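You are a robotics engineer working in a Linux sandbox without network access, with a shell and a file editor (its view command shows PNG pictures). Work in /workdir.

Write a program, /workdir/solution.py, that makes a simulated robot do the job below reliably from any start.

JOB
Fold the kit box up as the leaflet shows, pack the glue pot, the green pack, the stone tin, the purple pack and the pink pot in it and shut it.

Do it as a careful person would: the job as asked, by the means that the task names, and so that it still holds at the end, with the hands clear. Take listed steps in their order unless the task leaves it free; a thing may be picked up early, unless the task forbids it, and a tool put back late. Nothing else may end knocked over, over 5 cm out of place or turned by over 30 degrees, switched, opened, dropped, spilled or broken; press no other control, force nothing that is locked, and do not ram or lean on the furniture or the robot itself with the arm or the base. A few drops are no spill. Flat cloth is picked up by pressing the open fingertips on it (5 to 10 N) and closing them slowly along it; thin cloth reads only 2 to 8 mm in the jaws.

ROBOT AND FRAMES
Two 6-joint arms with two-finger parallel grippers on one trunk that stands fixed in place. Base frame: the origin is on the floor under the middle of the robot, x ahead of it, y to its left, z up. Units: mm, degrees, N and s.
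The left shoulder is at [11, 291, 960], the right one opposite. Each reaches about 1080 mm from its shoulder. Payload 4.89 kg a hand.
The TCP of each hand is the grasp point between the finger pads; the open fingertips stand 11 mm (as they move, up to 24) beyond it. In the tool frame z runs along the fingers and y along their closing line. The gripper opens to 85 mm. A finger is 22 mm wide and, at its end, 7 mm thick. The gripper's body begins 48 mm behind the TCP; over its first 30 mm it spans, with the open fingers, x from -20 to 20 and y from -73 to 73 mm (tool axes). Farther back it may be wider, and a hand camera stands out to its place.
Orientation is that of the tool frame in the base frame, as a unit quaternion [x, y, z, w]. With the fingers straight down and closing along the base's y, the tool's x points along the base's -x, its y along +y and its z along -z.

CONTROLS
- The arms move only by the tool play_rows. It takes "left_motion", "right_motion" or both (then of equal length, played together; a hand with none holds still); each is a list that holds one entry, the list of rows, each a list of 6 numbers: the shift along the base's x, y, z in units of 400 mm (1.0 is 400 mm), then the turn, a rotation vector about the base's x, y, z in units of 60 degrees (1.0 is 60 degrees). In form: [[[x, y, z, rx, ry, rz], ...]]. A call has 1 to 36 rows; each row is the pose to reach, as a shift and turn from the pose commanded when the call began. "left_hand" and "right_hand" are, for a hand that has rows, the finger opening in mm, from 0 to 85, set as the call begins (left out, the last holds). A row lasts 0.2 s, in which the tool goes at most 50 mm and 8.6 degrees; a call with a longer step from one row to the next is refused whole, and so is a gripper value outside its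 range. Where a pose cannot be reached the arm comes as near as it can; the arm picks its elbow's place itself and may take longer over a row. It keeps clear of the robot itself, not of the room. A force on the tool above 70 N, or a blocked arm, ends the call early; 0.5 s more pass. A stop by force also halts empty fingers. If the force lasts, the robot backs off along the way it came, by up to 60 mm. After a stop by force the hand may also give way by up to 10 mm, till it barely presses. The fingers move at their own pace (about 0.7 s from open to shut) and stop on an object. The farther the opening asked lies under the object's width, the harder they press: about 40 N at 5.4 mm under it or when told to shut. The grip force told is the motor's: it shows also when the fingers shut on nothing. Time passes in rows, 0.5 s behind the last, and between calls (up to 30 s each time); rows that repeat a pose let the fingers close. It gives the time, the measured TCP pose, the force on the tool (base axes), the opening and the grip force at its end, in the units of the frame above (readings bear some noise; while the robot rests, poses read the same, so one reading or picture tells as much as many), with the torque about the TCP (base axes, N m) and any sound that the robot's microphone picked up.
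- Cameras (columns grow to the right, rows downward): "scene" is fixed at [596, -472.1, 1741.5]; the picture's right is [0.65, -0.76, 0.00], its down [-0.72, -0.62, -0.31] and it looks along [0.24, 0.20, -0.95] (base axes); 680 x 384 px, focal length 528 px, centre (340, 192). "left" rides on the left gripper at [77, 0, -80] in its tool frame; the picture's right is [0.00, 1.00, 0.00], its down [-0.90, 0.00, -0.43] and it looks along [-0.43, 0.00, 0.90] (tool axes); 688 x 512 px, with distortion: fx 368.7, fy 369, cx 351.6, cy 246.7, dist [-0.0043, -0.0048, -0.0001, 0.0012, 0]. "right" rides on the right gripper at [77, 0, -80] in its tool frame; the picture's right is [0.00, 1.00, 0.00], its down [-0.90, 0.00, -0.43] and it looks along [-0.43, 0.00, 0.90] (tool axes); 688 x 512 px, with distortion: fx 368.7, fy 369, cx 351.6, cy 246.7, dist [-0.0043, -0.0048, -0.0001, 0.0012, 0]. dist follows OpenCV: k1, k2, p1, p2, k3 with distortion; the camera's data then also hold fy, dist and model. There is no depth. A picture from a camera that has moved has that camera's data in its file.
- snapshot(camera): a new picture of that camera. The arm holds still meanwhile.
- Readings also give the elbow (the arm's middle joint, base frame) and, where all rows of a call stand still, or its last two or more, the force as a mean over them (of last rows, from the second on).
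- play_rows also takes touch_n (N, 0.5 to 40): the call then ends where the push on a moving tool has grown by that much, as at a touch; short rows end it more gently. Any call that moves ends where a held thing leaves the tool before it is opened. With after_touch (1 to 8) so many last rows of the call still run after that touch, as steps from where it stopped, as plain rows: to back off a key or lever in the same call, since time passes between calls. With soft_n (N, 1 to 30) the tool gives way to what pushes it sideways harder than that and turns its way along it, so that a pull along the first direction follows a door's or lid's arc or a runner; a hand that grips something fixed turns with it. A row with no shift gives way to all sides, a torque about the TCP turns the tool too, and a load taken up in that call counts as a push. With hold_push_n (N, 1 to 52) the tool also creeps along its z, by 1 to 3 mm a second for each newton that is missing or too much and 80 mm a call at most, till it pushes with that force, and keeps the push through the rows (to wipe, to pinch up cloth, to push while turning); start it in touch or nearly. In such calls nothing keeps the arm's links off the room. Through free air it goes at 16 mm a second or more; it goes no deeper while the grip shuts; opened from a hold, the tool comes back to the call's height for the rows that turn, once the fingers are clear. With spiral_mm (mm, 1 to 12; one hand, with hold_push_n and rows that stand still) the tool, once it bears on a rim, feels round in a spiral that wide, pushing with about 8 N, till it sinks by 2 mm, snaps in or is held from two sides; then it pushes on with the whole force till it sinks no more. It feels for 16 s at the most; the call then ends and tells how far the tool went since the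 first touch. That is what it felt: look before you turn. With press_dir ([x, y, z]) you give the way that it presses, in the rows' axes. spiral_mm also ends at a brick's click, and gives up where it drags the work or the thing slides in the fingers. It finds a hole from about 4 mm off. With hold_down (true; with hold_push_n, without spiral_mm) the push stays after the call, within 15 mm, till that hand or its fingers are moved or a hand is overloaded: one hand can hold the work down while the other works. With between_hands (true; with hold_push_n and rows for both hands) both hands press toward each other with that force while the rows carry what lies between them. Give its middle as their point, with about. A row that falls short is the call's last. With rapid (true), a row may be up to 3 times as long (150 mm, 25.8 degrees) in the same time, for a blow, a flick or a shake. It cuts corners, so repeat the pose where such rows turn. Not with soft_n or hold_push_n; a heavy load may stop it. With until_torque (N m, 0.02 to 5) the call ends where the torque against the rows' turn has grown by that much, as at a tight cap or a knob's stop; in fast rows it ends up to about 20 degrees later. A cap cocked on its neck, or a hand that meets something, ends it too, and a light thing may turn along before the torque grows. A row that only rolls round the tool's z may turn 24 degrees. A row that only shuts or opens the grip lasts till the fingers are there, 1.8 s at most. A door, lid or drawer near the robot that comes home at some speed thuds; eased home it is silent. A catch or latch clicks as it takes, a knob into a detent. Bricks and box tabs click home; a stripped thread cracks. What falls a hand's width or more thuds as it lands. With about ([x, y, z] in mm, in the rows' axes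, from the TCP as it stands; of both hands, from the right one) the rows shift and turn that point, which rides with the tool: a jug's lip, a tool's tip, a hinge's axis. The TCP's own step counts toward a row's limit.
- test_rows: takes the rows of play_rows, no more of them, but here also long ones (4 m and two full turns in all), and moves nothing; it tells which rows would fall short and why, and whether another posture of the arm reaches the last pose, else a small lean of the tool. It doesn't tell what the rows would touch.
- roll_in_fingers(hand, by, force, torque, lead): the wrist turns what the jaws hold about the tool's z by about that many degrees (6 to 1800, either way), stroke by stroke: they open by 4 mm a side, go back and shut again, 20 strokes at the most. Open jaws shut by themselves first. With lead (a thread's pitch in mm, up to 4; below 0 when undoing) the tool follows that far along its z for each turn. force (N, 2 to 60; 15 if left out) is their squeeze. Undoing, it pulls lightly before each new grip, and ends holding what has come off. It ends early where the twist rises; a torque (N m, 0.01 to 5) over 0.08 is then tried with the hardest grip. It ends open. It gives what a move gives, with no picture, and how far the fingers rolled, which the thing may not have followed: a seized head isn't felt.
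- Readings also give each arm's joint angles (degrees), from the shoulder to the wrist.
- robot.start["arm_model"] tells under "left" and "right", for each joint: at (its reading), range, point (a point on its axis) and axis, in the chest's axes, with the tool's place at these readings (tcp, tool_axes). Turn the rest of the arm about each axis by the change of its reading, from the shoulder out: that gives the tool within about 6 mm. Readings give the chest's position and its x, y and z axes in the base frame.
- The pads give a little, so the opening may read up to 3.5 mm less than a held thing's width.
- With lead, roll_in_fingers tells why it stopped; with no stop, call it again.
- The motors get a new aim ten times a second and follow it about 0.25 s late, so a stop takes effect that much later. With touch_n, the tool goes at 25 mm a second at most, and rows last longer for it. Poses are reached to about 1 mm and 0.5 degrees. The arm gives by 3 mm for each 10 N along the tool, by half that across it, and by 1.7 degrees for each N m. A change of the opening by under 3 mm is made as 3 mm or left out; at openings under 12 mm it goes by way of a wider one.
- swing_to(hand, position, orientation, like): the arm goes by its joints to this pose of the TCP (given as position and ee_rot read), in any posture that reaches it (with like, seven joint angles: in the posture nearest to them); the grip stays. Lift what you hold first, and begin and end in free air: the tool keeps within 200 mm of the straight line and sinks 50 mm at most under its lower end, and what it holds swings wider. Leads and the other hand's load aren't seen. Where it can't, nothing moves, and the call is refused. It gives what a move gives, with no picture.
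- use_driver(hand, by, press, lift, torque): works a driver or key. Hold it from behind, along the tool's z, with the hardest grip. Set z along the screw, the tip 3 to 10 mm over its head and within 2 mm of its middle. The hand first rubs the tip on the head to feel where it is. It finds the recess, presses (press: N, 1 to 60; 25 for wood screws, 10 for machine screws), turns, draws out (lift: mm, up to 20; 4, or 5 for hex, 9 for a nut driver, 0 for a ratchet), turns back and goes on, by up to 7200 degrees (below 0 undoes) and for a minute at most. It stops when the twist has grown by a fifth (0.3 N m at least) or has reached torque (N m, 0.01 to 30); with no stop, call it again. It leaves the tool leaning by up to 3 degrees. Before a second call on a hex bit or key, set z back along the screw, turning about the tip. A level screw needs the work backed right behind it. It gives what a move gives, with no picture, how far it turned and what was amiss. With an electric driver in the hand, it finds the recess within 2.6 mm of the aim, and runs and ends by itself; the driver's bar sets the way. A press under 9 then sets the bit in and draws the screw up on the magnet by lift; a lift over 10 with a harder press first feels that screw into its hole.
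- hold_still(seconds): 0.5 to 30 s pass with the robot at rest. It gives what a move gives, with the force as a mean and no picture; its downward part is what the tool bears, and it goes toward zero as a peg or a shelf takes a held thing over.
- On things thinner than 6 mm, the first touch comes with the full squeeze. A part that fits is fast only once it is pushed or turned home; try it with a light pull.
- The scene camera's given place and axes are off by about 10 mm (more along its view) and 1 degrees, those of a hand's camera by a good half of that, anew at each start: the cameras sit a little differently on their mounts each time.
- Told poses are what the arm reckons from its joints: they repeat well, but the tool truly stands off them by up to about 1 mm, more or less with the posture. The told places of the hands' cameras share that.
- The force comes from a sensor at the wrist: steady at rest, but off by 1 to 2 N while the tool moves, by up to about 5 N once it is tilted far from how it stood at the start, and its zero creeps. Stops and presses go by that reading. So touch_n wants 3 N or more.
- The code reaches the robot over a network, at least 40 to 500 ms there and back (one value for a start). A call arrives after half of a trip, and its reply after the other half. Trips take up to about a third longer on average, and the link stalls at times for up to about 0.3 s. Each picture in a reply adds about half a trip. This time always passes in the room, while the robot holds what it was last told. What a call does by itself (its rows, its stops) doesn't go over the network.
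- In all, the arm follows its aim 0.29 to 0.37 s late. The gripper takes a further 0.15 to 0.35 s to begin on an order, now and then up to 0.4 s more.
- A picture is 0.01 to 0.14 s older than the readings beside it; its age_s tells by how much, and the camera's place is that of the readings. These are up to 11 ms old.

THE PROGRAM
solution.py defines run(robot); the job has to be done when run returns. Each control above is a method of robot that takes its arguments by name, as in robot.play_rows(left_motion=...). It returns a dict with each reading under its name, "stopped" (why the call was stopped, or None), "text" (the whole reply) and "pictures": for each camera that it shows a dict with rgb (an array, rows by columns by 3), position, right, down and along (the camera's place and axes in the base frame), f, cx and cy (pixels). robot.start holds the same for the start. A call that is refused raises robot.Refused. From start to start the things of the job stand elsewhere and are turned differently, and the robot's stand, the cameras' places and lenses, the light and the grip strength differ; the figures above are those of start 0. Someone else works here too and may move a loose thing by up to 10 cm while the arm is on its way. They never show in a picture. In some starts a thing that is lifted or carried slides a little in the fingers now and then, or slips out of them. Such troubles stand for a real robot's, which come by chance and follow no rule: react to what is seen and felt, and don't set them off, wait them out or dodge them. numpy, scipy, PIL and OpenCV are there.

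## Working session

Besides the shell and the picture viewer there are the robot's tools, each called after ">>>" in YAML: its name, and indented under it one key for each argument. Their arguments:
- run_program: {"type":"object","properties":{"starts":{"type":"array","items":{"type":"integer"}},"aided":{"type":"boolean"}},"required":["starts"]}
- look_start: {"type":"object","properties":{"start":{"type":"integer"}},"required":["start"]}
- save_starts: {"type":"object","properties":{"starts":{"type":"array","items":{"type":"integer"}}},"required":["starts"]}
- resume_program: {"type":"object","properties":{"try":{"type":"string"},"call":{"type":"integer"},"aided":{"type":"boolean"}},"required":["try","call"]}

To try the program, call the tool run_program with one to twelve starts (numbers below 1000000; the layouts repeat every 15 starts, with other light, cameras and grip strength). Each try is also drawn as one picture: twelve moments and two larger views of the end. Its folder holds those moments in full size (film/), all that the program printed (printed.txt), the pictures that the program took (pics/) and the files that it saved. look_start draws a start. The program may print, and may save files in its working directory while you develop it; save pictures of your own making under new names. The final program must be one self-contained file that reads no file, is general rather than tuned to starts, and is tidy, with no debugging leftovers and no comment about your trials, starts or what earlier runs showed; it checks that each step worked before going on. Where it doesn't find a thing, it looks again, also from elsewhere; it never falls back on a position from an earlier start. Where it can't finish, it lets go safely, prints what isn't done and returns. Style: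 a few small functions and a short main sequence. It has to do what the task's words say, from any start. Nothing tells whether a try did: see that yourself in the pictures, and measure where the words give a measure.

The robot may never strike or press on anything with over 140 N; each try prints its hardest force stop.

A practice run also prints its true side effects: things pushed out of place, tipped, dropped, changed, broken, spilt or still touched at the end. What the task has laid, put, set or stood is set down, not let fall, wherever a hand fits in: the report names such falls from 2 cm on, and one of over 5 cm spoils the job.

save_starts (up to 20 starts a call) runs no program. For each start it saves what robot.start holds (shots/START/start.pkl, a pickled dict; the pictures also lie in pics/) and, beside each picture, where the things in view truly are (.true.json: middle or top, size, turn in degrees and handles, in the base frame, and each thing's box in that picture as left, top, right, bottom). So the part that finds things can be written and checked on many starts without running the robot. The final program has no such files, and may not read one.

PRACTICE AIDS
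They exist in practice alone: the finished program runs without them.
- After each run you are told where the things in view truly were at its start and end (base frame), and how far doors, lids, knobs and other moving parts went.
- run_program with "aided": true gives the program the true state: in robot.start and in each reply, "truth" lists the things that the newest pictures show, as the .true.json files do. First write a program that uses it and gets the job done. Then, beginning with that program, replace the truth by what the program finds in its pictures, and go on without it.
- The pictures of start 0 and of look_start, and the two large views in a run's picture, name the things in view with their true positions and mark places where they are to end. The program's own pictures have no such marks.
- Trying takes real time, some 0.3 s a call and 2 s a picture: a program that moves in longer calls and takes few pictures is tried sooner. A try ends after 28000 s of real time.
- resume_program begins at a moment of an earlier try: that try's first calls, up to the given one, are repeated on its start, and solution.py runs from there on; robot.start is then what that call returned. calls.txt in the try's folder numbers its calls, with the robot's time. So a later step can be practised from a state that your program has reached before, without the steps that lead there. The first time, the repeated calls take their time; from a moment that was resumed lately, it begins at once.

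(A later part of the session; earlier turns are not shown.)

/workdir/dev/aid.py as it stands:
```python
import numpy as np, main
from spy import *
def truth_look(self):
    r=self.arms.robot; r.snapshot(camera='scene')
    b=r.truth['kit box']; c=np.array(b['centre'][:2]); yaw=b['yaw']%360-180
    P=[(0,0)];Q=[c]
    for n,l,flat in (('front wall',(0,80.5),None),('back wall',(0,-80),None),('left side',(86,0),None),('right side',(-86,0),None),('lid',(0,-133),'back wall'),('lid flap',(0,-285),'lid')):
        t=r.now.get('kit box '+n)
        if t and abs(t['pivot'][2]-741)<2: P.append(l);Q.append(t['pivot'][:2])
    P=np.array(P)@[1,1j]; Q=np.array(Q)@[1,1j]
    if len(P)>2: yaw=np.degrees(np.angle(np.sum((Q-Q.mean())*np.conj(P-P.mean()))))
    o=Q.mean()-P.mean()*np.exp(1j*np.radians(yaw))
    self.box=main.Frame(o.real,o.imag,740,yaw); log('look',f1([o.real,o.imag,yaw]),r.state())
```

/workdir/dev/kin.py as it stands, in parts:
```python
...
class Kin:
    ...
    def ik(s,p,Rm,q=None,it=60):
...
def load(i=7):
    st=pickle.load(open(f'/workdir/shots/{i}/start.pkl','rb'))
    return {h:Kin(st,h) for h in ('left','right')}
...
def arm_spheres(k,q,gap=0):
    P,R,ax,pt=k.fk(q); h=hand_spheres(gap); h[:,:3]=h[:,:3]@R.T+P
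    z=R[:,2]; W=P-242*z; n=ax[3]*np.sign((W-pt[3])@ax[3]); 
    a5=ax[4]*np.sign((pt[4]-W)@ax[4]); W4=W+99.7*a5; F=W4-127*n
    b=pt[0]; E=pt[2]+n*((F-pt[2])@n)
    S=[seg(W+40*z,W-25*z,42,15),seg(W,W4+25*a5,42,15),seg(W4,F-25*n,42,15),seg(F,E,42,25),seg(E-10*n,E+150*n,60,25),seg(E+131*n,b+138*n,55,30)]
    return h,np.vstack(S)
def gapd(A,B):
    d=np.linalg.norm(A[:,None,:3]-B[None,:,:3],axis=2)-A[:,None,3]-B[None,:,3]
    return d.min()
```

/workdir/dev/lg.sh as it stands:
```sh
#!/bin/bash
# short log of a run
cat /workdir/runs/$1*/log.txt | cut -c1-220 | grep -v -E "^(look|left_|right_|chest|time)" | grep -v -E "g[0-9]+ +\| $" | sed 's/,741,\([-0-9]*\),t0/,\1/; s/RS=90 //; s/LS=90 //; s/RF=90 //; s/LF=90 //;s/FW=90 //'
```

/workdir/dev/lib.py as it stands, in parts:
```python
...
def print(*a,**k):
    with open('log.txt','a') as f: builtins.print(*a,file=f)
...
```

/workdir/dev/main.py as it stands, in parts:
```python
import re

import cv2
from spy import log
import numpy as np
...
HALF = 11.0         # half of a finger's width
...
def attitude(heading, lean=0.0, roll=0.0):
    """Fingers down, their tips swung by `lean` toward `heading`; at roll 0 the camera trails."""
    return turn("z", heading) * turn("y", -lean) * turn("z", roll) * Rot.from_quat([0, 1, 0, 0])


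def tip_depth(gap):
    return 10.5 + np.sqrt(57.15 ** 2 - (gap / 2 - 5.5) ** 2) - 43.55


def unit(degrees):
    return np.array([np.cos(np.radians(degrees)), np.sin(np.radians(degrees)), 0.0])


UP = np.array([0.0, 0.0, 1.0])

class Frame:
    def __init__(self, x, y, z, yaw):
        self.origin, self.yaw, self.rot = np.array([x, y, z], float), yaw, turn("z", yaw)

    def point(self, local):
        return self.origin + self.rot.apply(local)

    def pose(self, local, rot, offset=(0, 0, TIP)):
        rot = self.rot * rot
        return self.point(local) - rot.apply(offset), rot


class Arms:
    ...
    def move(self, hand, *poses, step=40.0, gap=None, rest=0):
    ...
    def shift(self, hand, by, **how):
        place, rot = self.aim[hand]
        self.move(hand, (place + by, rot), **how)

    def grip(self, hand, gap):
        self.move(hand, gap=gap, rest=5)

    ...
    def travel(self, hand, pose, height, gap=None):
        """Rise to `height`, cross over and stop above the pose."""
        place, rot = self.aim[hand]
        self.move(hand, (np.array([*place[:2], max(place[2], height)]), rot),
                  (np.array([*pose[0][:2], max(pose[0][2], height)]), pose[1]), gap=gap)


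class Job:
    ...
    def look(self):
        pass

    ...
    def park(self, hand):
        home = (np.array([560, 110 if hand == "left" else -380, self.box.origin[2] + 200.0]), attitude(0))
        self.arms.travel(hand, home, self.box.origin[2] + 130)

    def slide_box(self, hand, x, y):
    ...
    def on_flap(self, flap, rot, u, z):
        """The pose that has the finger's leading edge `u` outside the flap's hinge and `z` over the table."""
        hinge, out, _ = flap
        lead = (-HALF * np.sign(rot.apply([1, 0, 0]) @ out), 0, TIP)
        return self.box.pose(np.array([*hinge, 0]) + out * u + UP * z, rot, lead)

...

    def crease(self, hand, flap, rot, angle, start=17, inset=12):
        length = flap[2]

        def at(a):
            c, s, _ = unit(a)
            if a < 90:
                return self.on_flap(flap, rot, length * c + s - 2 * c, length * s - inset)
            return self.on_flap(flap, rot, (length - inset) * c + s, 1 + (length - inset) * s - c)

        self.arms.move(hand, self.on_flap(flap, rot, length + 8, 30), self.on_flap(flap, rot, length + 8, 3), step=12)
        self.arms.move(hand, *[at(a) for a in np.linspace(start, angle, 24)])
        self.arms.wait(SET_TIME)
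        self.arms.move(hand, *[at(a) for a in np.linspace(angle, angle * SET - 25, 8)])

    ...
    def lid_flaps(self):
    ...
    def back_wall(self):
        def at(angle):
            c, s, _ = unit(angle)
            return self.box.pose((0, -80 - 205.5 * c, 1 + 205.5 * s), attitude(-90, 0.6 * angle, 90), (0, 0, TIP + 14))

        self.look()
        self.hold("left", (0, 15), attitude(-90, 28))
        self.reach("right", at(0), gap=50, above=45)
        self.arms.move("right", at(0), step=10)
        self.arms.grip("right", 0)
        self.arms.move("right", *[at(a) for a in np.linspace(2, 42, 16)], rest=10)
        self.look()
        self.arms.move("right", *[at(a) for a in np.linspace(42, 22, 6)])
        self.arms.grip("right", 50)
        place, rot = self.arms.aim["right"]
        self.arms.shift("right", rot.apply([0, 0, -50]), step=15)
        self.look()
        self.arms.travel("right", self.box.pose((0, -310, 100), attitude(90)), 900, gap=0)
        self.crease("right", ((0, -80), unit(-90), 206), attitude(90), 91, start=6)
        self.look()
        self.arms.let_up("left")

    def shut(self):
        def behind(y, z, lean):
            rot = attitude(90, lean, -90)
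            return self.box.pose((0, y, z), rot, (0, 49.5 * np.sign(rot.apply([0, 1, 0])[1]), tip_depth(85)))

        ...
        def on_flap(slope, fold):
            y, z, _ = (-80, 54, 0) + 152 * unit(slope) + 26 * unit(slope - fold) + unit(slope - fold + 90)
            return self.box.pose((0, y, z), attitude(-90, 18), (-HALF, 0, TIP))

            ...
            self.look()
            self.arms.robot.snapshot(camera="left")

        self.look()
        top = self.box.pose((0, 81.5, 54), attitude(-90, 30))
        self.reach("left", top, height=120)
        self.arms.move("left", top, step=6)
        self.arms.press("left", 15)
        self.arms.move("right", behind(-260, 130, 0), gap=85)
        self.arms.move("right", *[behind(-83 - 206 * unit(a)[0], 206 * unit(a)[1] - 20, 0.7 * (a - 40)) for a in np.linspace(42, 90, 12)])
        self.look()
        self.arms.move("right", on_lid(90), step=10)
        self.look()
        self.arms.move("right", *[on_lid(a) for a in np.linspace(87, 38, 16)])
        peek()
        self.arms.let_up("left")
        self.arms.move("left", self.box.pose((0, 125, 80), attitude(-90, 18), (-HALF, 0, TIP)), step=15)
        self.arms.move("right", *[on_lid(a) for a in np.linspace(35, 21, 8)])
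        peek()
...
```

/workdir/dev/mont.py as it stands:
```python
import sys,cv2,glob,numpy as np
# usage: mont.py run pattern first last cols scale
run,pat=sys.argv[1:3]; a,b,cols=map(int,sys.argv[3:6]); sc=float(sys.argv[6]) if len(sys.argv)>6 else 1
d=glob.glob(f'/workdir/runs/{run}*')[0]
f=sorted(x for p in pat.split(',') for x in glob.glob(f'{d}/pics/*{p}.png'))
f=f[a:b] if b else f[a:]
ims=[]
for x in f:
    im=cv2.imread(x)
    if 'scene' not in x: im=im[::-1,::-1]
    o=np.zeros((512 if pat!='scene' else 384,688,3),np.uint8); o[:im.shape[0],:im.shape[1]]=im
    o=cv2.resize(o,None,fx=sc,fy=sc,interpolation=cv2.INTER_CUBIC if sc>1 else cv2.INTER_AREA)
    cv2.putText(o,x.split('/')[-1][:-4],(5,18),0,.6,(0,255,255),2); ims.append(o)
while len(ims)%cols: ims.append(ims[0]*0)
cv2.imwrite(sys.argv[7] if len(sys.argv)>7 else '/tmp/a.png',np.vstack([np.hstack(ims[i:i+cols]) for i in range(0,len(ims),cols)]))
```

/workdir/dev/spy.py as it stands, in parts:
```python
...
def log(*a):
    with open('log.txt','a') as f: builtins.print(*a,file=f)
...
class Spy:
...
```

```bash
cd /workdir && python - <<'EOF'
s=open('/workdir/dev/main.py').read()
s=s.replace('''    def crease(self, hand, flap, rot, angle, start=17, inset=12):''','''    def crease(self, hand, flap, rot, angle, start=17, inset=12, clear=8):''')
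s=s.replace('''self.arms.move(hand, self.on_flap(flap, rot, length + 8, 30), self.on_flap(flap, rot, length + 8, 3), step=12)''','''self.arms.move(hand, self.on_flap(flap, rot, length + clear, 30), self.on_flap(flap, rot, length + clear, 3), step=12)''')
s=s.replace('''self.arms.travel("right", self.box.pose((0, -310, 100), attitude(90)), 900, gap=0)
        self.crease("right", ((0, -80), unit(-90), 206), attitude(90), 91, start=6)''','''self.arms.travel("right", self.box.pose((0, -335, 100), attitude(90)), 900, gap=0)
        self.crease("right", ((0, -80), unit(-90), 206), attitude(90), 91, start=6, clear=40)''')
s=s.replace('''class Frame:''','''Item = namedtuple("Item", "name length width height round spot heading")
ITEMS = (Item("glue pot", 34, 34, 33, True, (0, 0), 0),
         Item("green pack", 48, 34, 20, False, (47, 0), 0),
         Item("stone tin", 42, 42, 20, True, (0, -44), -90),
         Item("purple pack", 44, 32, 22, False, (-47, 0), 0),
         Item("pink pot", 34, 34, 26, True, (0, 42), 90))
SHOULDER = np.array([60.0, -420.0])


def grip_pose(item, place, heading, lean, width):
    """The pose that has the item standing at `place` between the ends of the pads."""
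    c, s, _ = unit(lean)
    rot = attitude(heading, lean)
    height = max(5, item.height - 17) + HALF * s + 7 * c
    return place + UP * height - rot.apply([0, 0, tip_depth(width) - 7]), rot


def plan_grip(item, seen, wall):
    """The heading, lean and width of the most upright grip that is in reach and clear of the neighbours."""
    place, yaw = seen[item]
    if item.round:
        ways = [(heading, item.width) for heading in range(-90, 91, 10)]
    else:
        ways = [((yaw + 90) % 180 - 90, item.width), (yaw % 180 - 90, item.length)]
    options = []
    for (heading, width), lean in product(ways, range(0, 46, 3)):
        tcp, rot = grip_pose(item, place, heading, lean, width)
        wrist = tcp - rot.apply([0, 0, 242])
        if np.linalg.norm(wrist[:2] - SHOULDER) > 914 - 115 * (1 - unit(lean)[0]) or wrist[1] < wall + 190:
            continue
        hand = tcp + rot.apply([(x, y * (width / 2 + 18), 15) for x in (-HALF, HALF) for y in (-1, 1)] + [(95, 0, -85)])
        room = min((np.linalg.norm(point[:2] - at[:2]) - np.hypot(other.length, 0 if other.round else other.width) / 2
                    for other, (at, _) in seen.items() if other != item
                    for point in hand if point[2] < at[2] + other.height + 15), default=99)
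        options.append((lean + abs(heading) / 20 + 4 * max(0, 8 - room), heading, lean, width))
    return min(options)[1:]


class Frame:''').replace("import re\n","import re\nfrom collections import namedtuple\nfrom itertools import product\n")
s+='''
    def pick(self, item, place, heading, lean, width):
        pose = grip_pose(item, place, heading, lean, width)
        self.arms.travel("right", (pose[0] - pose[1].apply([0, 0, 50]), pose[1]), self.box.origin[2] + 110, width + 18)
        self.arms.move("right", (pose[0] - pose[1].apply([0, 0, 50]), pose[1]))
        self.arms.move("right", pose, step=10, rest=1)
        self.arms.grip("right", width - 4)
        self.arms.shift("right", pose[1].apply([0, 0, -15]), step=8)

    def put(self, item, place, heading, lean, width):
        pose = grip_pose(item, place, heading, lean, width)
        place, rot = self.arms.aim["right"]
        self.arms.shift("right", rot.apply([0, 0, -50]))
        self.arms.travel("right", pose, pose[0][2] + 70)
        self.arms.move("right", (pose[0] + UP * 8, pose[1]), step=12)
        self.arms.move("right", (pose[0] - UP, pose[1]), step=3, rest=1)
        self.arms.grip("right", width + 12)
        self.arms.shift("right", UP * 70, step=15)

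    def pack(self):
        self.park("left")
        self.arms.travel("right", self.box.pose((150, -300, 200), attitude(0)), 950)
        left = list(ITEMS)
        for item in ITEMS:
            self.look()
            seen = {each: self.find(each) for each in left}
            heading, lean, width = plan_grip(item, seen, -590)
            log(item.name, heading, lean, width)
            self.pick(item, seen[item][0], heading, lean, width)
            self.put(item, self.box.point((*item.spot, 2)), self.box.yaw + item.heading, lean, width)
            self.arms.robot.snapshot(camera="right")
            log(self.find(item))
            left.remove(item)
            self.arms.move("right", self.box.pose((170, -20, 130), attitude(0)))
        self.arms.travel("right", self.box.pose((170, -300, 200), attitude(0)), 950)
        self.arms.travel("right", self.box.pose((0, -300, 200), attitude(0)), 950)
'''
open('/workdir/dev/main.py','w').write(s)
open('/workdir/dev/aid.py','a').write('''
def truth_find(self,item):
    t=self.arms.robot.truth[item.name]
    return np.array([*t['centre'][:2],740.]),t['yaw']
''')
EOF
cat > /tmp/t.py <<'EOF'
import sys; sys.path.insert(0,'/workdir/dev')
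import main,json,numpy as np
from kin import *
K=load(7)['right']
for s in range(15):
    t={}
    for cam in ('scene','left','right'):
        t.update({x['name']:x for x in json.load(open(f'/workdir/shots/{s}/pics/000_{cam}.true.json'))['things']})
    seen={i:(np.array([*t[i.name]['centre'][:2],740.]),t[i.name]['yaw']) for i in main.ITEMS}
    wall=-640 if s==2 else -590
    o=[]
    for i in main.ITEMS:
        try: h,l,w=main.plan_grip(i,seen,wall)
        except ValueError: o.append('NONE'); seen.pop(i); continue
        p,R=main.grip_pose(i,seen[i][0],h,l,w)
        q,e=K.ik(p,R.as_matrix(),it=200); H,A=arm_spheres(K,q,w+18); B=np.vstack([H,A])
        o.append(f"h{h:.0f} l{l} w{w} el{q[2]:.0f} W{(B[:,1]-B[:,3]).min()-wall:.0f}"+(f' IK{e:.0f}' if e>.5 else ''))
        seen.pop(i)
    print(s,*o,sep=' | ')
EOF
python /tmp/t.py; grep -n '"green pack"' -A0 shots/7/pics/000_scene.true.json | head -0
```

```text
0 | h10 l15 w34 el22 W195 | h-21 l21 w34 el26 W161 | h0 l0 w42 el31 W68 | NONE | h0 l15 w34 el28 W40
1 | h0 l0 w34 el35 W51 | h-68 l21 w48 el59 W17 | h20 l27 w42 el24 W218 | h23 l15 w32 el27 W164 | h-70 l18 w34 el32 W11
2 | h10 l12 w34 el21 W195 | h4 l0 w48 el30 W228 | h0 l0 w42 el35 W182 | h-43 l3 w44 el22 W107 | h0 l0 w34 el25 W28
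3 | h10 l18 w34 el22 W221 | h52 l15 w34 el22 W162 | h0 l0 w42 el47 W109 | h-30 l3 w32 el23 W109 | h0 l0 w34 el36 W45
4 | h0 l15 w34 el24 W190 | h-29 l18 w34 el24 W173 | h0 l9 w42 el22 W120 | h31 l39 w44 el25 W198 | h-90 l15 w34 el27 W11
5 | h0 l12 w34 el25 W166 | h6 l3 w48 el20 W116 | h0 l9 w42 el26 W11 | h28 l0 w44 el35 W244 | h-70 l18 w34 el46 W15
6 | h10 l9 w34 el20 W197 | h-36 l0 w34 el20 W136 | h0 l0 w42 el46 W75 | h-24 l9 w44 el22 W57 | h-80 l15 w34 el26 W11
7 | h0 l12 w34 el25 W197 | h-23 l12 w48 el22 W156 | h0 l0 w42 el30 W85 | h-89 l6 w32 el41 W11 | h-10 l6 w34 el21 W13
8 | h10 l9 w34 el20 W120 | h64 l39 w48 el32 W169 | h0 l9 w42 el23 W163 | NONE | h-70 l21 w34 el55 W16
9 | h0 l12 w34 el24 W204 | h55 l18 w34 el26 W131 | h-10 l9 w42 el24 W129 | h8 l3 w44 el23 W78 | h-60 l12 w34 el32 W14
10 | h10 l15 w34 el21 W235 | h-14 l9 w48 el25 W113 | h0 l0 w42 el50 W221 | h5 l15 w32 el26 W188 | h0 l15 w34 el27 W144
11 | h10 l27 w34 el23 W207 | h12 l15 w48 el26 W230 | h0 l6 w42 el24 W138 | h-5 l12 w32 el22 W14 | h-60 l3 w34 el34 W11
12 | h0 l3 w34 el20 W137 | h10 l24 w48 el25 W203 | h0 l15 w42 el24 W175 | h4 l6 w32 el21 W24 | h0 l12 w34 el22 W105
13 | h0 l18 w34 el26 W157 | h2 l18 w34 el25 W196 | h0 l3 w42 el28 W112 | NONE | h0 l0 w34 el51 W22
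14 | h0 l24 w34 el24 W190 | h-19 l12 w34 el24 W156 | h0 l0 w42 el49 W33 | h35 l12 w44 el28 W77 | h-40 l12 w34 el21 W16
```

```bash
cd /workdir && cat >> dev/aid.py <<'EOF'
EOF
cat > solution.py <<'EOF'
import sys; sys.path.insert(0,'/workdir/dev')
import main, aid
from spy import *
main.Job.look=aid.truth_look; main.Job.find=aid.truth_find
def run(robot):
    j=main.Job(Spy(robot)); j.look()
    j.slide_box('right',700,-48); j.park('right')
    j.lid_flaps()
    j.back_wall(); j.pack(); j.shut()
EOF
python - <<'EOF'
import sys; sys.path.insert(0,'/workdir/dev')
import main,json,numpy as np
from kin import *
K=load(7)['right']
box=main.Frame(700,-48,740,0)
# in-box clearance of the hand for each spot and lean
walls=[]
for z in range(3,54,4):
    for t in np.linspace(-1,1,40):
        walls+= [(85*t,73.5,z,0),(85*t,82,z,0),(85*t,-76,z,0),(85,80*t,z,0),(-85,80*t,z,0),(87,80*t,z,0),(-87,80*t,z,0)]
for r in np.linspace(0,205,40):
    for t in np.linspace(-1,1,30): walls.append((83*t,-80-r*np.cos(.96),r*np.sin(.96),0))
    if 58<r<200:
        for w in np.linspace(0,min(44,(r-56)*1.3),8):
            for sx in(1,-1): walls.append((sx*(82-w*.15),-80-r*np.cos(.96)+w*np.sin(.96),r*np.sin(.96)+w*np.cos(.96),0))
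for w in np.linspace(0,44,8):
    for t in np.linspace(-1,1,30): walls.append((75*t,-80-205*np.cos(.96)-w*np.cos(2.05),205*np.sin(.96)+w*np.sin(2.05),0))
walls=np.array(walls); walls[:,:3]=box.point(walls[:,:3])
for it in main.ITEMS:
    for w in {it.width,it.length}:
        o=[]
        for l in (0,9,15,21,30):
            p,R=main.grip_pose(it,box.point((*it.spot,2)),it.heading,l,w)
            q,e=K.ik(p,R.as_matrix(),it=200); H,A=arm_spheres(K,q,w+12)
            o.append(f'l{l}:{gapd(H,walls):.0f} q6={q[5]:.0f}')
        print(it.name,w,*o)
EOF
```

```text
glue pot 34 l0:24 q6=20 l9:24 q6=21 l15:24 q6=21 l21:23 q6=21 l30:22 q6=21
green pack 48 l0:13 q6=19 l9:13 q6=19 l15:13 q6=20 l21:12 q6=20 l30:4 q6=19
green pack 34 l0:19 q6=19 l9:19 q6=19 l15:19 q6=20 l21:19 q6=20 l30:5 q6=19
stone tin 42 l0:13 q6=106 l9:19 q6=110 l15:21 q6=112 l21:18 q6=115 l30:1 q6=119
purple pack 32 l0:19 q6=21 l9:13 q6=22 l15:8 q6=23 l21:4 q6=23 l30:-2 q6=23
purple pack 44 l0:15 q6=21 l9:13 q6=22 l15:8 q6=23 l21:4 q6=23 l30:-2 q6=23
pink pot 34 l0:13 q6=-67 l9:20 q6=-70 l15:21 q6=-72 l21:21 q6=-73 l30:6 q6=-75
```

>>> resume_program:
  try: "runs/028_start7"
  call: 140
  aided: true

```text
start 7: the program crashed; ended at 642 s after 158 calls; force stops 1, the hardest at 70 N; side effects: kit box roll is still touched; kit box flap is still touched; picture: runs/031_start7/film.png
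truly, at the start (base frame, mm): kit box middle [762.0, -203.0, 741.0], turned 178.0 degrees; glue pot middle [957.0, -94.0, 756.0], turned -161.0 degrees; kit box inside top [762.0, -204.0, 742.0], turned 178.0 degrees; green pack middle [986.0, -201.0, 750.0], turned -113.0 degrees; stone tin middle [951.0, -314.0, 750.0], turned 17.0 degrees; purple pack middle [934.0, -426.0, 751.0], turned 91.0 degrees; pink pot middle [998.0, -401.0, 753.0], turned -7.0 degrees; kit box right back ear middle [646.0, -306.0, 741.0], turned to 0.0 degrees (shut 90.0, open 0.0); kit box right lid wing middle [652.0, -412.0, 741.0], turned to 0.0 degrees (shut 90.0, open 0.0); kit box right side middle [649.0, -199.0, 741.0], turned to -0.0 degrees (shut 90.0, open 0.0); kit box right front ear middle [653.0, -92.0, 741.0], turned to -0.0 degrees (shut 90.0, open 0.0); brown tray middle [730.0, 153.0, 751.0], turned -90.0 degrees; kit box inner wall middle [767.0, -38.0, 741.0], turned to -0.0 degrees (shut 90.0, open 0.0); kit box wall top middle [766.0, -67.0, 741.0], turned to -0.0 degrees (shut 90.0, open 0.0); kit box lid middle [755.0, -412.0, 741.0], turned to 0.0 degrees (shut 90.0, open 0.0); kit box back wall middle [758.0, -310.0, 741.0], turned to -0.0 degrees (shut 90.0, open 0.0)
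truly, at the end (base frame, mm): kit box middle [692.0, -18.0, 741.0], turned 168.0 degrees; glue pot middle [699.0, -22.0, 759.0], turned -174.0 degrees; kit box inside top [692.0, -19.0, 742.0], turned 168.0 degrees; green pack middle [739.0, -30.0, 752.0], turned -101.0 degrees; stone tin middle [695.0, -69.0, 752.0], turned -79.0 degrees; purple pack middle [660.0, -25.0, 753.0], turned 178.0 degrees; pink pot middle [701.0, 20.0, 756.0], turned 81.0 degrees; kit box wall top middle [708.0, 58.0, 794.0], turned to 81.9 degrees (shut 90.0, open 0.0); kit box lid flap middle [665.0, -145.0, 898.0], turned to 83.3 degrees (shut 90.0, open 0.0); kit box lid middle [663.0, -157.0, 817.0], turned to 83.2 degrees (shut 90.0, open 0.0); kit box inner wall middle [707.0, 55.0, 769.0], turned to 97.3 degrees (shut 90.0, open 0.0); kit box front wall middle [708.0, 61.0, 768.0], turned to 90.5 degrees (shut 90.0, open 0.0); kit box right front ear middle [652.0, 70.0, 768.0], turned to 90.0 degrees (shut 90.0, open 0.0); kit box left lid wing middle [745.0, -154.0, 823.0], turned to 97.4 degrees (shut 90.0, open 0.0); kit box right lid wing middle [589.0, -121.0, 823.0], turned to 97.9 degrees (shut 90.0, open 0.0); kit box left back ear middle [732.0, -109.0, 768.0], turned to 84.0 degrees (shut 90.0, open 0.0)
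truly, parts that move: kit box right back ear turns from 90 (shut) to 0 (open) degrees: 0 at the start, 0 to 89.2 on the way, 84.8 at the end; kit box right lid wing turns from 90 (shut) to 0 (open) degrees: 0 at the start, 0 to 165.1 on the way, 97.9 at the end; kit box right side turns from 90 (shut) to 0 (open) degrees: -0 at the start, -0 to 89.1 on the way, 89 at the end; kit box right front ear turns from 90 (shut) to 0 (open) degrees: -0 at the start, -0 to 90 on the way, 90 at the end; kit box inner wall turns from 90 (shut) to 0 (open) degrees: -0 at the start, -0 to 97.3 on the way, 97.3 at the end; kit box wall top turns from 90 (shut) to 0 (open) degrees: -0 at the start, -0 to 83.2 on the way, 81.9 at the end; kit box lid turns from 90 (shut) to 0 (open) degrees: 0 at the start, -1.2 to 83.3 on the way, 83.2 at the end; kit box back wall turns from 90 (shut) to 0 (open) degrees: -0 at the start, -0.1 to 83.8 on the way, 33.5 at the end
Traceback (most recent call last):
  File "solution.py", line 9, in run
    j.back_wall(); j.pack(); j.shut()
                             ~~~~~~^^
  File "/workdir/dev/main.py", line 385, in shut
    self.arms.move("right", *[on_lid(a) for a in np.linspace(87, 38, 16)])
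    ~~~~~~~~~~~~~~^^^^^^^^^^^^^^^^^^^^^^^^^^^^^^^^^^^^^^^^^^^^^^^^^^^^^^^^
  File "/workdir/dev/main.py", line 124, in move
    raise RuntimeError(why)
RuntimeError: stopped in row 15 (left hand): the force on the tool passed its limit at 70 N (the readings are from after the stop); the commanded pose is now the measured one
```

```bash
cd /workdir; dev/lg.sh 031 | sed 's/RS=89 //; s/LS=89 //; s/RB=8. LB=8. //; s/WT=8. IW=9. //' | awk '$1+0>62 || $1+0==0' | grep -v -E "\| (RB=8. )?(RW=98 )?(LW=98 )?@70.,-4.,1$"; python dev/mont.py 031 left 0 0 3 0.6
```

```text
63 465s R[705.7 -310.9 854.1] F[-1.2 3.4 -1.5] g2   | RB=85 LID=3 RW=98 LW=98 @702,-49,1
65 469s R[705.2 -300.0 902.7] F[-0.7 -0.5 -1.2] g50   | BW=9 @702,-49,1
67 474s R[706.8 -384.4 899.0] F[0.1 1.4 -1.0] g0   | BW=9 FL=62 @702,-49,1
68 477s R[706.3 -386.2 765.7] F[0.5 0.1 0.0] g0   | FL=62 @702,-49,1
69 482s R[703.4 -138.0 957.7] F[-0.3 -0.6 0.1] g0   | RB=89 BW=83 LID=11 FL=62 @702,-49,1
70 490s L[701.6 -22.8 768.0] F[-2.5 -3.3 44.9] g0 R[703.5 -138.4 957.7] F[-0.2 -0.7 0.3] g0   | RB=89 BW=84 LID=10 FL=62 @702,-49,1
71 492s R[705.9 -318.1 852.7] F[0.2 -0.1 -0.6] g0   | FL=62 @702,-49,1
74 498s L[560.1 110.0 939.6] F[-0.1 0.4 -0.3] g0   | WT=82 BW=36 FL=62 RW=98 LW=97 @702,-49,1
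75 503s R[858.1 -346.3 963.0] F[-0.5 0.5 -0.6] g0   | FL=62 RW=98 LW=97 @702,-49,1
glue pot 0 12 34
77 506s R[943.6 -93.2 848.7] F[-1.0 -0.1 -0.4] g52   | LB=85 BW=36 LW=97 @702,-49,1
83 516s R[699.1 -48.7 852.5] F[-0.9 -0.8 -1.1] g33   | BW=36 @702,-49,1
(array([702., -49., 740.]), -160.0)
89 525s R[871.9 -67.1 893.1] F[-0.7 1.1 -0.2] g46   | LB=85 BW=36 LW=97 @702,-49,1
green pack -23.0 12 48
91 528s R[974.3 -196.4 849.6] F[-1.2 -0.1 -0.5] g67   | LB=85 LW=97 @702,-49,1
97 537s R[746.0 -48.5 839.0] F[-0.2 -0.5 -0.4] g47   | BW=36 LW=97 @702,-49,1
(array([749., -49., 740.]), -89.0)
103 546s R[871.9 -66.2 893.0] F[-0.7 -0.4 -0.3] g60   | LB=85 BW=36 LW=97 @702,-49,1
stone tin 0 0 42
105 548s R[950.7 -314.5 849.4] F[-0.3 0.5 0.1] g60   | LB=85 FL=62 LW=97 @702,-49,1
111 559s R[703.4 -92.7 838.0] F[0.6 0.5 -1.1] g41   | BW=34 LW=98 @694,-46,-4
(array([703., -94., 740.]), -72.0)
117 569s R[872.3 -65.7 893.0] F[-0.4 0.6 0.1] g54   | LB=84 BW=34 LW=98 @694,-46,-4
purple pack -89.0 6 32
119 573s R[934.4 -420.0 848.5] F[-0.8 0.6 -0.4] g50  WALL16 | RB=85 FL=62 LW=98 @694,-46,-4
120 574s R[934.2 -419.3 818.6] F[-0.7 0.8 -0.1] g50  WALL14 | 
121 576s R[934.6 -424.5 768.7] F[0.3 0.4 -0.4] g50  WALL10 | 
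122 578s R[934.5 -424.6 768.8] F[0.2 -0.2 -0.4] g32  WALL10 | 
123 579s R[933.7 -422.8 783.8] F[-0.6 -0.1 -1.0] g32  WALL12 | 
124 580s R[934.3 -417.8 832.8] F[-0.5 0.1 -1.2] g32  WALL16 | 
125 583s R[645.3 -43.1 840.6] F[0.5 0.9 -0.3] g32   | BW=34 RW=98 @681,-39,-13
(array([649., -43., 740.]), 177.0)
131 593s R[862.5 -78.2 892.8] F[-0.2 0.5 0.1] g45   | LB=84 BW=34 LW=98 @681,-39,-13
pink pot -10 6 34
133 597s R[991.9 -398.5 849.6] F[-0.7 0.1 -0.6] g53  WALL14 | RB=85 @681,-39,-13
134 599s R[991.1 -400.2 822.4] F[-0.2 0.4 0.4] g53  WALL14 | 
135 600s R[997.2 -401.0 772.0] F[0.4 0.1 -0.4] g53  WALL12 | 
136 603s R[997.2 -401.0 772.3] F[0.4 0.0 0.0] g33  WALL12 | 
137 604s R[994.7 -400.4 787.3] F[0.3 0.1 0.1] g33  WALL12 | 
138 605s R[990.0 -399.9 836.4] F[-0.4 0.0 -1.4] g33  WALL14 | 
139 608s R[690.5 -0.2 843.8] F[0.4 0.9 0.1] g33   | BW=34 @681,-39,-13
(array([691.,   0., 740.]), 79.0)
145 619s R[842.2 -98.1 892.3] F[0.0 0.9 -0.1] g46   | LB=84 LW=98 @681,-39,-13
146 622s R[777.1 -370.8 963.5] F[0.1 0.9 -0.1] g46   | FL=62 LW=98 @681,-39,-13
147 623s R[611.2 -331.3 962.4] F[0.1 -0.4 -0.4] g46   | FL=62 RW=98 LW=98 @681,-39,-13
149 627s L[702.0 51.4 859.8] F[-0.3 -0.2 0.8] g0   | FL=62 @681,-39,-13
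154 636s R[650.7 -165.8 906.9] F[0.1 0.4 2.9] g85   | LID=4 FL=74 RW=98 LW=97 @681,-39,-13
156 638s R[652.1 -165.6 857.3] F[-0.5 -1.7 10.2] g85   | LID=73 FL=106 RW=98 LW=97 @681,-39,-13
158 642s R[669.6 -126.6 857.0] F[-1.4 1.6 6.4] g85 stopped in row 15 (left hand): the force on the tool passed  stops so far: 1, the hardest at 70 N  | LID=83 FL=83 RW=98 LW=97 @692,-18,741,Traceback (most recent call last):
  File "/workdir/dev/mont.py", line 15, in <module>
    cv2.imwrite(sys.argv[7] if len(sys.argv)>7 else '/tmp/a.png',np.vstack([np.hstack(ims[i:i+cols]) for i in range(0,len(ims),cols)]))
                                                                 ~~~~~~~~~^^^^^^^^^^^^^^^^^^^^^^^^^^^^^^^^^^^^^^^^^^^^^^^^^^^^^^^^^^^^
    return _nx.concatenate(arrs, 0, dtype=dtype, casting=casting)
           ~~~~~~~~~~~~~~~^^^^^^^^^^^^^^^^^^^^^^^^^^^^^^^^^^^^^^^
ValueError: need at least one array to concatenate
```

View /tmp/a.png

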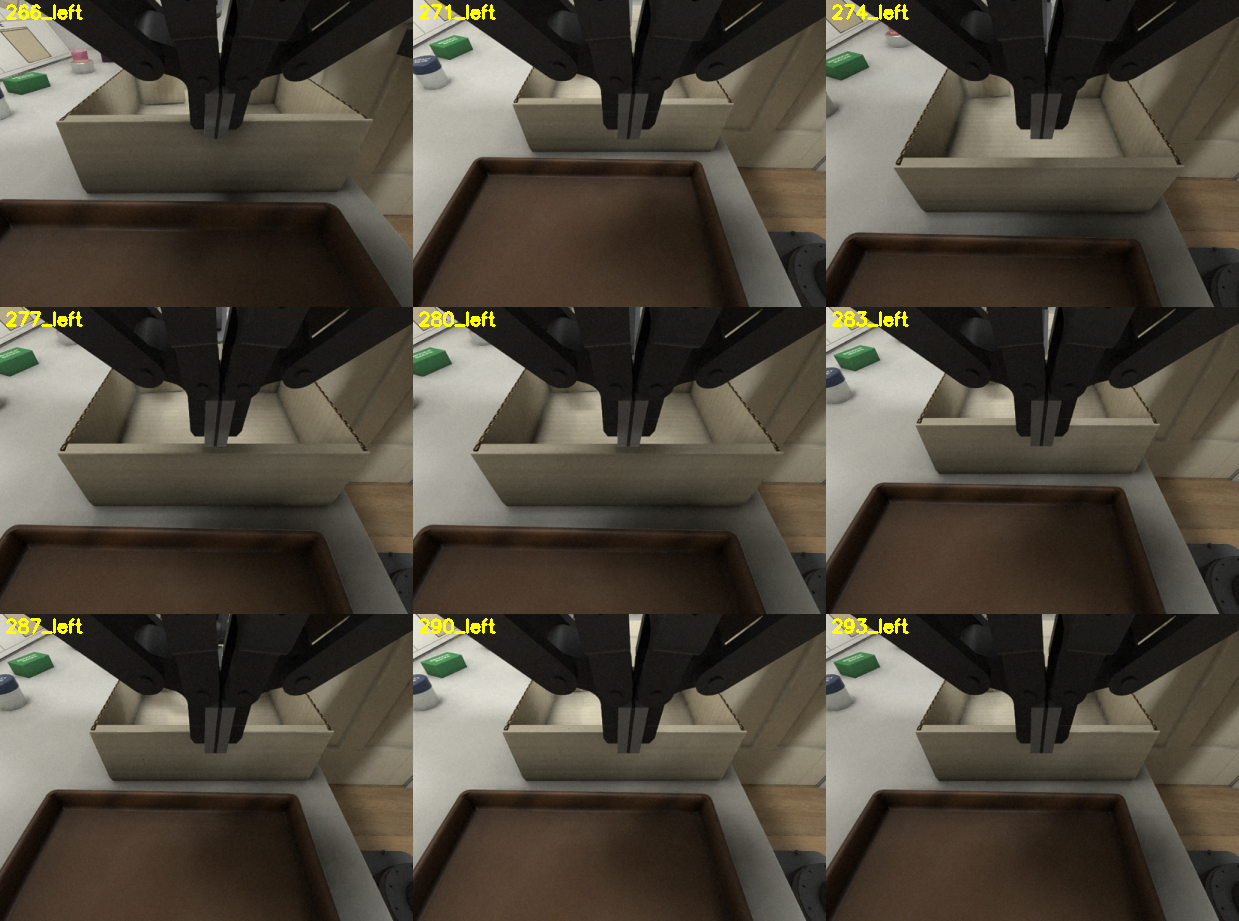

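```bash
cd /workdir && python - <<'EOF'
s=open('/workdir/dev/main.py').read()
s=s.replace('''        self.arms.travel("right", pose, pose[0][2] + 70)
''','''        self.arms.move("right", (self.box.point((200, 0, 95)), rot))
        self.arms.travel("right", pose, pose[0][2] + 70)
''')
s=s.replace('''self.arms.move("right", self.box.pose((170, -20, 130), attitude(0)))''','''self.arms.move("right", self.box.pose((200, 0, 110), attitude(0)))''')
s=s.replace('''        self.arms.travel("right", self.box.pose((170, -300, 200), attitude(0)), 950)
        self.arms.travel("right", self.box.pose((0, -300, 200), attitude(0)), 950)
''','''        self.arms.travel("right", self.box.pose((0, -330, 200), attitude(0)), 970)
''')
s=s.replace('''        self.arms.move("right", behind(-260, 130, 0), gap=85)
        self.arms.move("right", *[behind(-83 - 206 * unit(a)[0], 206 * unit(a)[1] - 20, 0.7 * (a - 40)) for a in np.linspace(42, 90, 12)])
''','''        self.arms.move("right", behind(-300, 200, 0), behind(-300, 50, 0), gap=85)
        self.arms.move("right", *[behind(-83 - 206 * unit(a)[0], 206 * unit(a)[1] - 20, max(0, 0.875 * (a - 50))) for a in np.linspace(20, 90, 18)])
''')
open('/workdir/dev/main.py','w').write(s)
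EOF
cat > solution.py <<'EOF'
import sys; sys.path.insert(0,'/workdir/dev')
import main, aid
from spy import *
main.Job.look=aid.truth_look; main.Job.find=aid.truth_find
def run(robot):
    j=main.Job(Spy(robot)); j.look()
    j.pack(); j.shut()
EOF
grep -E " 49[0-9]\.[0-9] s" runs/031_start7/calls.txt; ls -l --time-style=full-iso runs/031_start7/ runs/030_start7 | grep -E "solution|log"
```

```text
211 492.2 s play_rows
212 492.3 s snapshot
213 494.4 s play_rows
214 498.3 s play_rows
-rw-r--r-- 1 agent agent    9627 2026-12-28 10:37:37.996058110 +0000 log.txt
-rw-r--r-- 1 agent agent     259 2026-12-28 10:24:47.084771799 +0000 solution.py
-rw-r--r-- 1 agent agent   13250 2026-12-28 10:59:27.302446242 +0000 log.txt
-rw-r--r-- 1 agent agent     299 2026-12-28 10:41:47.970404884 +0000 solution.py
```

>>> resume_program:
  try: "runs/031_start7"
  call: 213
  aided: true

```text
start 7: the program crashed; ended at 644 s after 86 calls; force stops 1, the hardest at 70 N; side effects: kit box roll is still touched; picture: runs/032_start7/film.png
truly, at the start (base frame, mm): kit box middle [762.0, -203.0, 741.0], turned 178.0 degrees; glue pot middle [957.0, -94.0, 756.0], turned -161.0 degrees; kit box inside top [762.0, -204.0, 742.0], turned 178.0 degrees; green pack middle [986.0, -201.0, 750.0], turned -113.0 degrees; stone tin middle [951.0, -314.0, 750.0], turned 17.0 degrees; purple pack middle [934.0, -426.0, 751.0], turned 91.0 degrees; pink pot middle [998.0, -401.0, 753.0], turned -7.0 degrees; kit box right back ear middle [646.0, -306.0, 741.0], turned to 0.0 degrees (shut 90.0, open 0.0); kit box right lid wing middle [652.0, -412.0, 741.0], turned to 0.0 degrees (shut 90.0, open 0.0); kit box right side middle [649.0, -199.0, 741.0], turned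 to -0.0 degrees (shut 90.0, open 0.0); kit box right front ear middle [653.0, -92.0, 741.0], turned to -0.0 degrees (shut 90.0, open 0.0); brown tray middle [730.0, 153.0, 751.0], turned -90.0 degrees; kit box inner wall middle [767.0, -38.0, 741.0], turned to -0.0 degrees (shut 90.0, open 0.0); kit box wall top middle [766.0, -67.0, 741.0], turned to -0.0 degrees (shut 90.0, open 0.0); kit box lid middle [755.0, -412.0, 741.0], turned to 0.0 degrees (shut 90.0, open 0.0); kit box back wall middle [758.0, -310.0, 741.0], turned to -0.0 degrees (shut 90.0, open 0.0)
truly, at the end (base frame, mm): kit box middle [702.0, -49.0, 741.0], turned -179.0 degrees; glue pot middle [702.0, -50.0, 759.0], turned -160.0 degrees; kit box inside top [702.0, -50.0, 742.0], turned -179.0 degrees; green pack middle [749.0, -50.0, 752.0], turned -89.0 degrees; stone tin middle [695.0, -103.0, 752.0], turned -73.0 degrees; purple pack middle [646.0, -65.0, 753.0], turned -179.0 degrees; pink pot middle [1005.0, -385.0, 753.0], turned 9.0 degrees; kit box wall top middle [701.0, 29.0, 794.0], turned to 82.0 degrees (shut 90.0, open 0.0); kit box front wall middle [701.0, 32.0, 768.0], turned to 89.5 degrees (shut 90.0, open 0.0); kit box inner wall middle [701.0, 26.0, 769.0], turned to 97.2 degrees (shut 90.0, open 0.0); kit box left side middle [789.0, -47.0, 768.0], turned to 88.9 degrees (shut 90.0, open 0.0); brown tray middle [730.0, 153.0, 751.0], turned -90.0 degrees; kit box right side middle [615.0, -50.0, 768.0], turned to 89.0 degrees (shut 90.0, open 0.0); kit box left back ear middle [762.0, -128.0, 768.0], turned to 84.7 degrees (shut 90.0, open 0.0); kit box right back ear middle [645.0, -130.0, 768.0], turned to 85.0 degrees (shut 90.0, open 0.0); kit box back wall middle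 [704.0, -151.0, 757.0], turned to 35.5 degrees (shut 90.0, open 0.0)
truly, parts that move: kit box right back ear turns from 90 (shut) to 0 (open) degrees: 0 at the start, 0 to 89.2 on the way, 85 at the end; kit box right lid wing turns from 90 (shut) to 0 (open) degrees: 0 at the start, 0 to 165.1 on the way, 98 at the end; kit box right side turns from 90 (shut) to 0 (open) degrees: -0 at the start, -0 to 89.1 on the way, 89 at the end; kit box right front ear turns from 90 (shut) to 0 (open) degrees: -0 at the start, -0 to 89.6 on the way, 89.6 at the end; kit box inner wall turns from 90 (shut) to 0 (open) degrees: -0 at the start, -0 to 97.2 on the way, 97.2 at the end; kit box wall top turns from 90 (shut) to 0 (open) degrees: -0 at the start, -0 to 83.2 on the way, 82 at the end; kit box lid turns from 90 (shut) to 0 (open) degrees: 0 at the start, -1.2 to 10.7 on the way, -0.3 at the end; kit box back wall turns from 90 (shut) to 0 (open) degrees: -0 at the start, -0.1 to 83.8 on the way, 35.5 at the end
Traceback (most recent call last):
  File "solution.py", line 7, in run
    j.pack(); j.shut()
              ~~~~~~^^
  File "/workdir/dev/main.py", line 380, in shut
    self.arms.move("right", behind(-300, 200, 0), behind(-300, 50, 0), gap=85)
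    ~~~~~~~~~~~~~~^^^^^^^^^^^^^^^^^^^^^^^^^^^^^^^^^^^^^^^^^^^^^^^^^^^^^^^^^^^^
  File "/workdir/dev/main.py", line 124, in move
    raise RuntimeError(why)
RuntimeError: stopped in row 5 (right hand): the force on the tool passed its limit at 70 N (the readings are from after the stop); the commanded pose is now the measured one
```

```bash
cd /workdir; stat -c '%w %n' runs/032*/log.txt runs/032*/pics/* | head -3; dev/lg.sh 032 | sed 's/RS=89 //; s/LS=89 //; s/RB=8. LB=8. //; s/WT=8. IW=9. //' | awk '$1+0>72 || $1+0==0' ; rm /tmp/a.png; python dev/mont.py 032 left 0 0 3 0.6
```

```text
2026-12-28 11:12:53.819963090 +0000 runs/032_start7/log.txt
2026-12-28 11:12:53.783462334 +0000 runs/032_start7/pics/260_scene.json
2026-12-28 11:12:53.779963092 +0000 runs/032_start7/pics/260_scene.png
glue pot 0 12 34
(array([702., -50., 740.]), -160.0)
green pack -23.0 12 48
(array([749., -50., 740.]), -89.0)
stone tin 0 0 42
(array([ 695., -102.,  740.]), -73.0)
purple pack -89.0 6 32
(array([646., -64., 740.]), -179.0)
pink pot -10 6 34
73 622s R[701.7 -8.0 842.6] F[0.5 1.2 0.2] g30   | BW=36 @702,-49,1
(array([1005., -385.,  740.]), 9.0)
79 633s R[893.9 -44.7 870.8] F[0.1 0.8 -0.2] g46  right hand out of reach, approached as far as the arm can: row 12 (row 12: joint 3 at its end (1 is at the shoulder); short by 9.0 mm and 3. IK!right114 | RF=
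80 634s R[891.2 -45.5 891.3] F[0.2 1.2 -0.1] g46  right hand out of reach, approached as far as the arm can: row 1 (row 1: joint 3 at its end (1 is at the shoulder); short by 11.0 mm and 0.0 IK!right209 | 
82 638s L[700.4 45.0 859.4] F[-0.1 0.3 0.7] g0   | LB=85 @702,-49,1
86 644s R[891.1 -65.3 750.1] F[-0.7 2.2 5.0] g86 stopped in row 5 (right hand): the force on the tool passed  stops so far: 1, the hardest at 70 N  | Traceback (most recent call last):
  File "/workdir/dev/mont.py", line 15, in <module>
    cv2.imwrite(sys.argv[7] if len(sys.argv)>7 else '/tmp/a.png',np.vstack([np.hstack(ims[i:i+cols]) for i in range(0,len(ims),cols)]))
                                                                 ~~~~~~~~~^^^^^^^^^^^^^^^^^^^^^^^^^^^^^^^^^^^^^^^^^^^^^^^^^^^^^^^^^^^^
    return _nx.concatenate(arrs, 0, dtype=dtype, casting=casting)
           ~~~~~~~~~~~~~~~^^^^^^^^^^^^^^^^^^^^^^^^^^^^^^^^^^^^^^^
ValueError: need at least one array to concatenate
```

View /tmp/a.png

```text
The path /tmp/a.png does not exist. Please provide a valid path.
```

```bash
cd /workdir && sed -n '30,110p' runs/032*/log.txt | cut -c1-200 | sed 's/RS=89 //; s/LS=89 //; s/RB=8. LB=8. //; s/WT=8. IW=9. //; s/RF=90 //; s/LF=90 //; s/FW=90 //' | grep -v "^look" | cut -c1-150; grep -m1 "out of reach" runs/032*/log.txt | cut -c1-400
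```

```text
28 544s R[738.7 -49.4 777.5] F[-0.6 -0.1 -0.1] g47   | 
29 545s R[738.5 -49.4 770.3] F[-1.2 -0.3 3.4] g47   | 
30 548s R[738.5 -49.5 770.3] F[-0.5 0.0 -0.3] g60   | 
31 549s R[738.6 -49.3 838.6] F[-0.3 -0.5 -1.2] g60   | 
(array([749., -50., 740.]), -89.0)
33 551s R[894.6 -47.0 874.0] F[-0.3 0.7 -1.0] g60   | LB=85 BW=36 LW=97 @702,-49,741,1,t0
stone tin 0 0 42
35 554s R[943.5 -314.9 850.1] F[0.0 0.7 -0.1] g60   | LB=85 LW=97 @702,-49,741,1,t0
36 554s R[943.4 -315.0 818.0] F[0.1 0.6 0.3] g60   | 
37 556s R[943.3 -314.9 766.6] F[-0.5 0.5 0.0] g60   | 
38 558s R[943.3 -314.9 766.9] F[-0.6 0.2 0.2] g41   | 
39 560s R[943.2 -314.7 781.3] F[-0.3 0.6 -1.0] g41   | 
40 561s R[943.5 -314.7 831.3] F[0.1 -0.2 -1.2] g41   | 
41 563s R[893.9 -46.6 835.3] F[0.8 0.7 -0.3] g41   | LB=85 BW=36 LW=97 @702,-49,741,1,t0
42 566s R[694.9 -93.4 839.0] F[-0.2 0.1 0.0] g41   | BW=36 @702,-49,741,1,t0
43 568s R[695.4 -93.5 777.2] F[-0.5 1.0 0.6] g41   | 
44 570s R[695.3 -93.7 769.3] F[-0.8 1.2 2.9] g41   | 
45 572s R[695.2 -93.6 768.1] F[-0.1 0.8 0.3] g54   | 
46 573s R[695.1 -93.6 837.8] F[0.1 0.5 -0.4] g54   | 
(array([ 695., -102.,  740.]), -73.0)
48 577s R[894.3 -46.6 873.3] F[-0.1 0.6 0.2] g54  IK!right7 | LB=85 BW=36 LW=97 @702,-49,741,1,t0
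purple pack -89.0 6 32
50 580s R[926.3 -420.0 850.3] F[-0.9 0.5 -0.5] g50  WALL17 | RB=85 LW=97 @702,-49,741,1,t0
51 581s R[926.2 -419.8 818.9] F[-0.4 0.2 0.0] g50  WALL17 | 
52 583s R[926.9 -425.1 768.9] F[0.1 0.1 0.1] g50  WALL12 | 
53 585s R[926.9 -425.1 769.1] F[0.0 0.1 -0.1] g32  WALL12 | 
54 586s R[926.3 -423.1 784.2] F[0.5 0.1 -1.0] g32  WALL14 | 
55 587s R[926.7 -418.0 834.1] F[-0.6 0.7 -1.7] g32  WALL19 | 
56 590s R[894.2 -59.7 834.6] F[-1.0 0.3 -0.8] g32  right hand out of reach, approached as far as the arm can: row 10 (row 10: joint 3 at its end (1 is
57 593s R[645.6 -63.5 840.5] F[0.2 0.6 -0.8] g32   | BW=36 RW=98 @702,-49,741,1,t0
58 595s R[645.6 -63.5 778.9] F[-0.1 0.6 0.2] g32   | 
59 597s R[645.4 -63.6 771.7] F[-2.5 0.0 4.0] g32   | 
60 599s R[645.4 -63.7 771.8] F[-0.1 0.4 -0.2] g44   | 
61 601s R[645.7 -63.8 839.6] F[-0.3 0.7 -1.3] g44   | 
(array([646., -64., 740.]), -179.0)
63 603s R[893.3 -60.1 873.2] F[-0.2 0.1 0.1] g44   | LB=85 BW=36 LW=97 @702,-49,741,1,t0
pink pot -10 6 34
65 607s R[983.1 -414.5 849.1] F[0.3 0.7 -0.4] g53  WALL1 | RB=85 LW=97 @702,-49,741,1,t0
66 608s R[983.2 -413.8 822.3] F[-0.2 0.6 0.1] g53  WALL-0 | 
67 609s R[990.1 -412.7 783.2] F[-0.5 4.4 14.5] g54  WALL-0 | 
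68 612s R[988.8 -415.2 778.2] F[-1.1 -0.1 3.4] g30 stopped in row 4 (right hand): the held thing left the tool; WALL-2 | 
69 614s R[996.2 -399.7 773.2] F[-0.8 0.5 3.7] g33  WALL13 | 
70 615s R[994.9 -400.0 786.9] F[-0.6 -0.1 1.9] g31  WALL14 | 
71 616s R[989.5 -399.0 835.2] F[0.3 0.5 -1.2] g30  WALL15 | 
72 619s R[901.3 -44.5 832.5] F[-0.5 0.6 0.0] g30   | LB=85 BW=36 LW=97 @702,-49,741,1,t0
73 622s R[701.7 -8.0 842.6] F[0.5 1.2 0.2] g30   | BW=36 @702,-49,741,1,t0
74 624s R[701.5 -8.2 780.7] F[-0.4 0.9 -0.1] g30   | 
75 626s R[701.4 -8.3 772.1] F[0.5 0.5 0.6] g30   | 
76 628s R[701.4 -8.3 772.1] F[0.2 0.6 0.7] g46   | 
77 630s R[701.6 -8.2 842.0] F[0.0 1.2 0.2] g46   | 
(array([1005., -385.,  740.]), 9.0)
79 633s R[893.9 -44.7 870.8] F[0.1 0.8 -0.2] g46  right hand out of reach, approached as far as the arm can: row 12 (row 12: joint 3 at its end (1 is 
80 634s R[891.2 -45.5 891.3] F[0.2 1.2 -0.1] g46  right hand out of reach, approached as far as the arm can: row 1 (row 1: joint 3 at its end (1 is at
82 638s L[700.4 45.0 859.4] F[-0.1 0.3 0.7] g0   | LB=85 @702,-49,741,1,t0
83 639s L[700.8 44.8 829.5] F[0.3 -0.2 0.1] g0   | 
84 640s L[701.1 44.9 814.8] F[0.4 -0.4 1.5] g0   | 
85 642s L[700.7 45.9 813.9] F[-0.8 0.8 14.7] g0   | 
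86 644s R[891.1 -65.3 750.1] F[-0.7 2.2 5.0] g86 stopped in row 5 (right hand): the force on the tool passed  stops so far: 1, the hardest at 70 N  | 
18 527s R[894.3 -47.3 873.1] F[-0.5 0.4 0.6] g46  right hand out of reach, approached as far as the arm can: row 6 (row 6: joint 3 at its end (1 is at the shoulder); short by 7.0 mm and 1.0  IK!right105 | RS=89 LS=89 RF=90 LB=85 FW=90 WT=82 IW=97 BW=36 LW=97 @702,-49,741,1,t0
```

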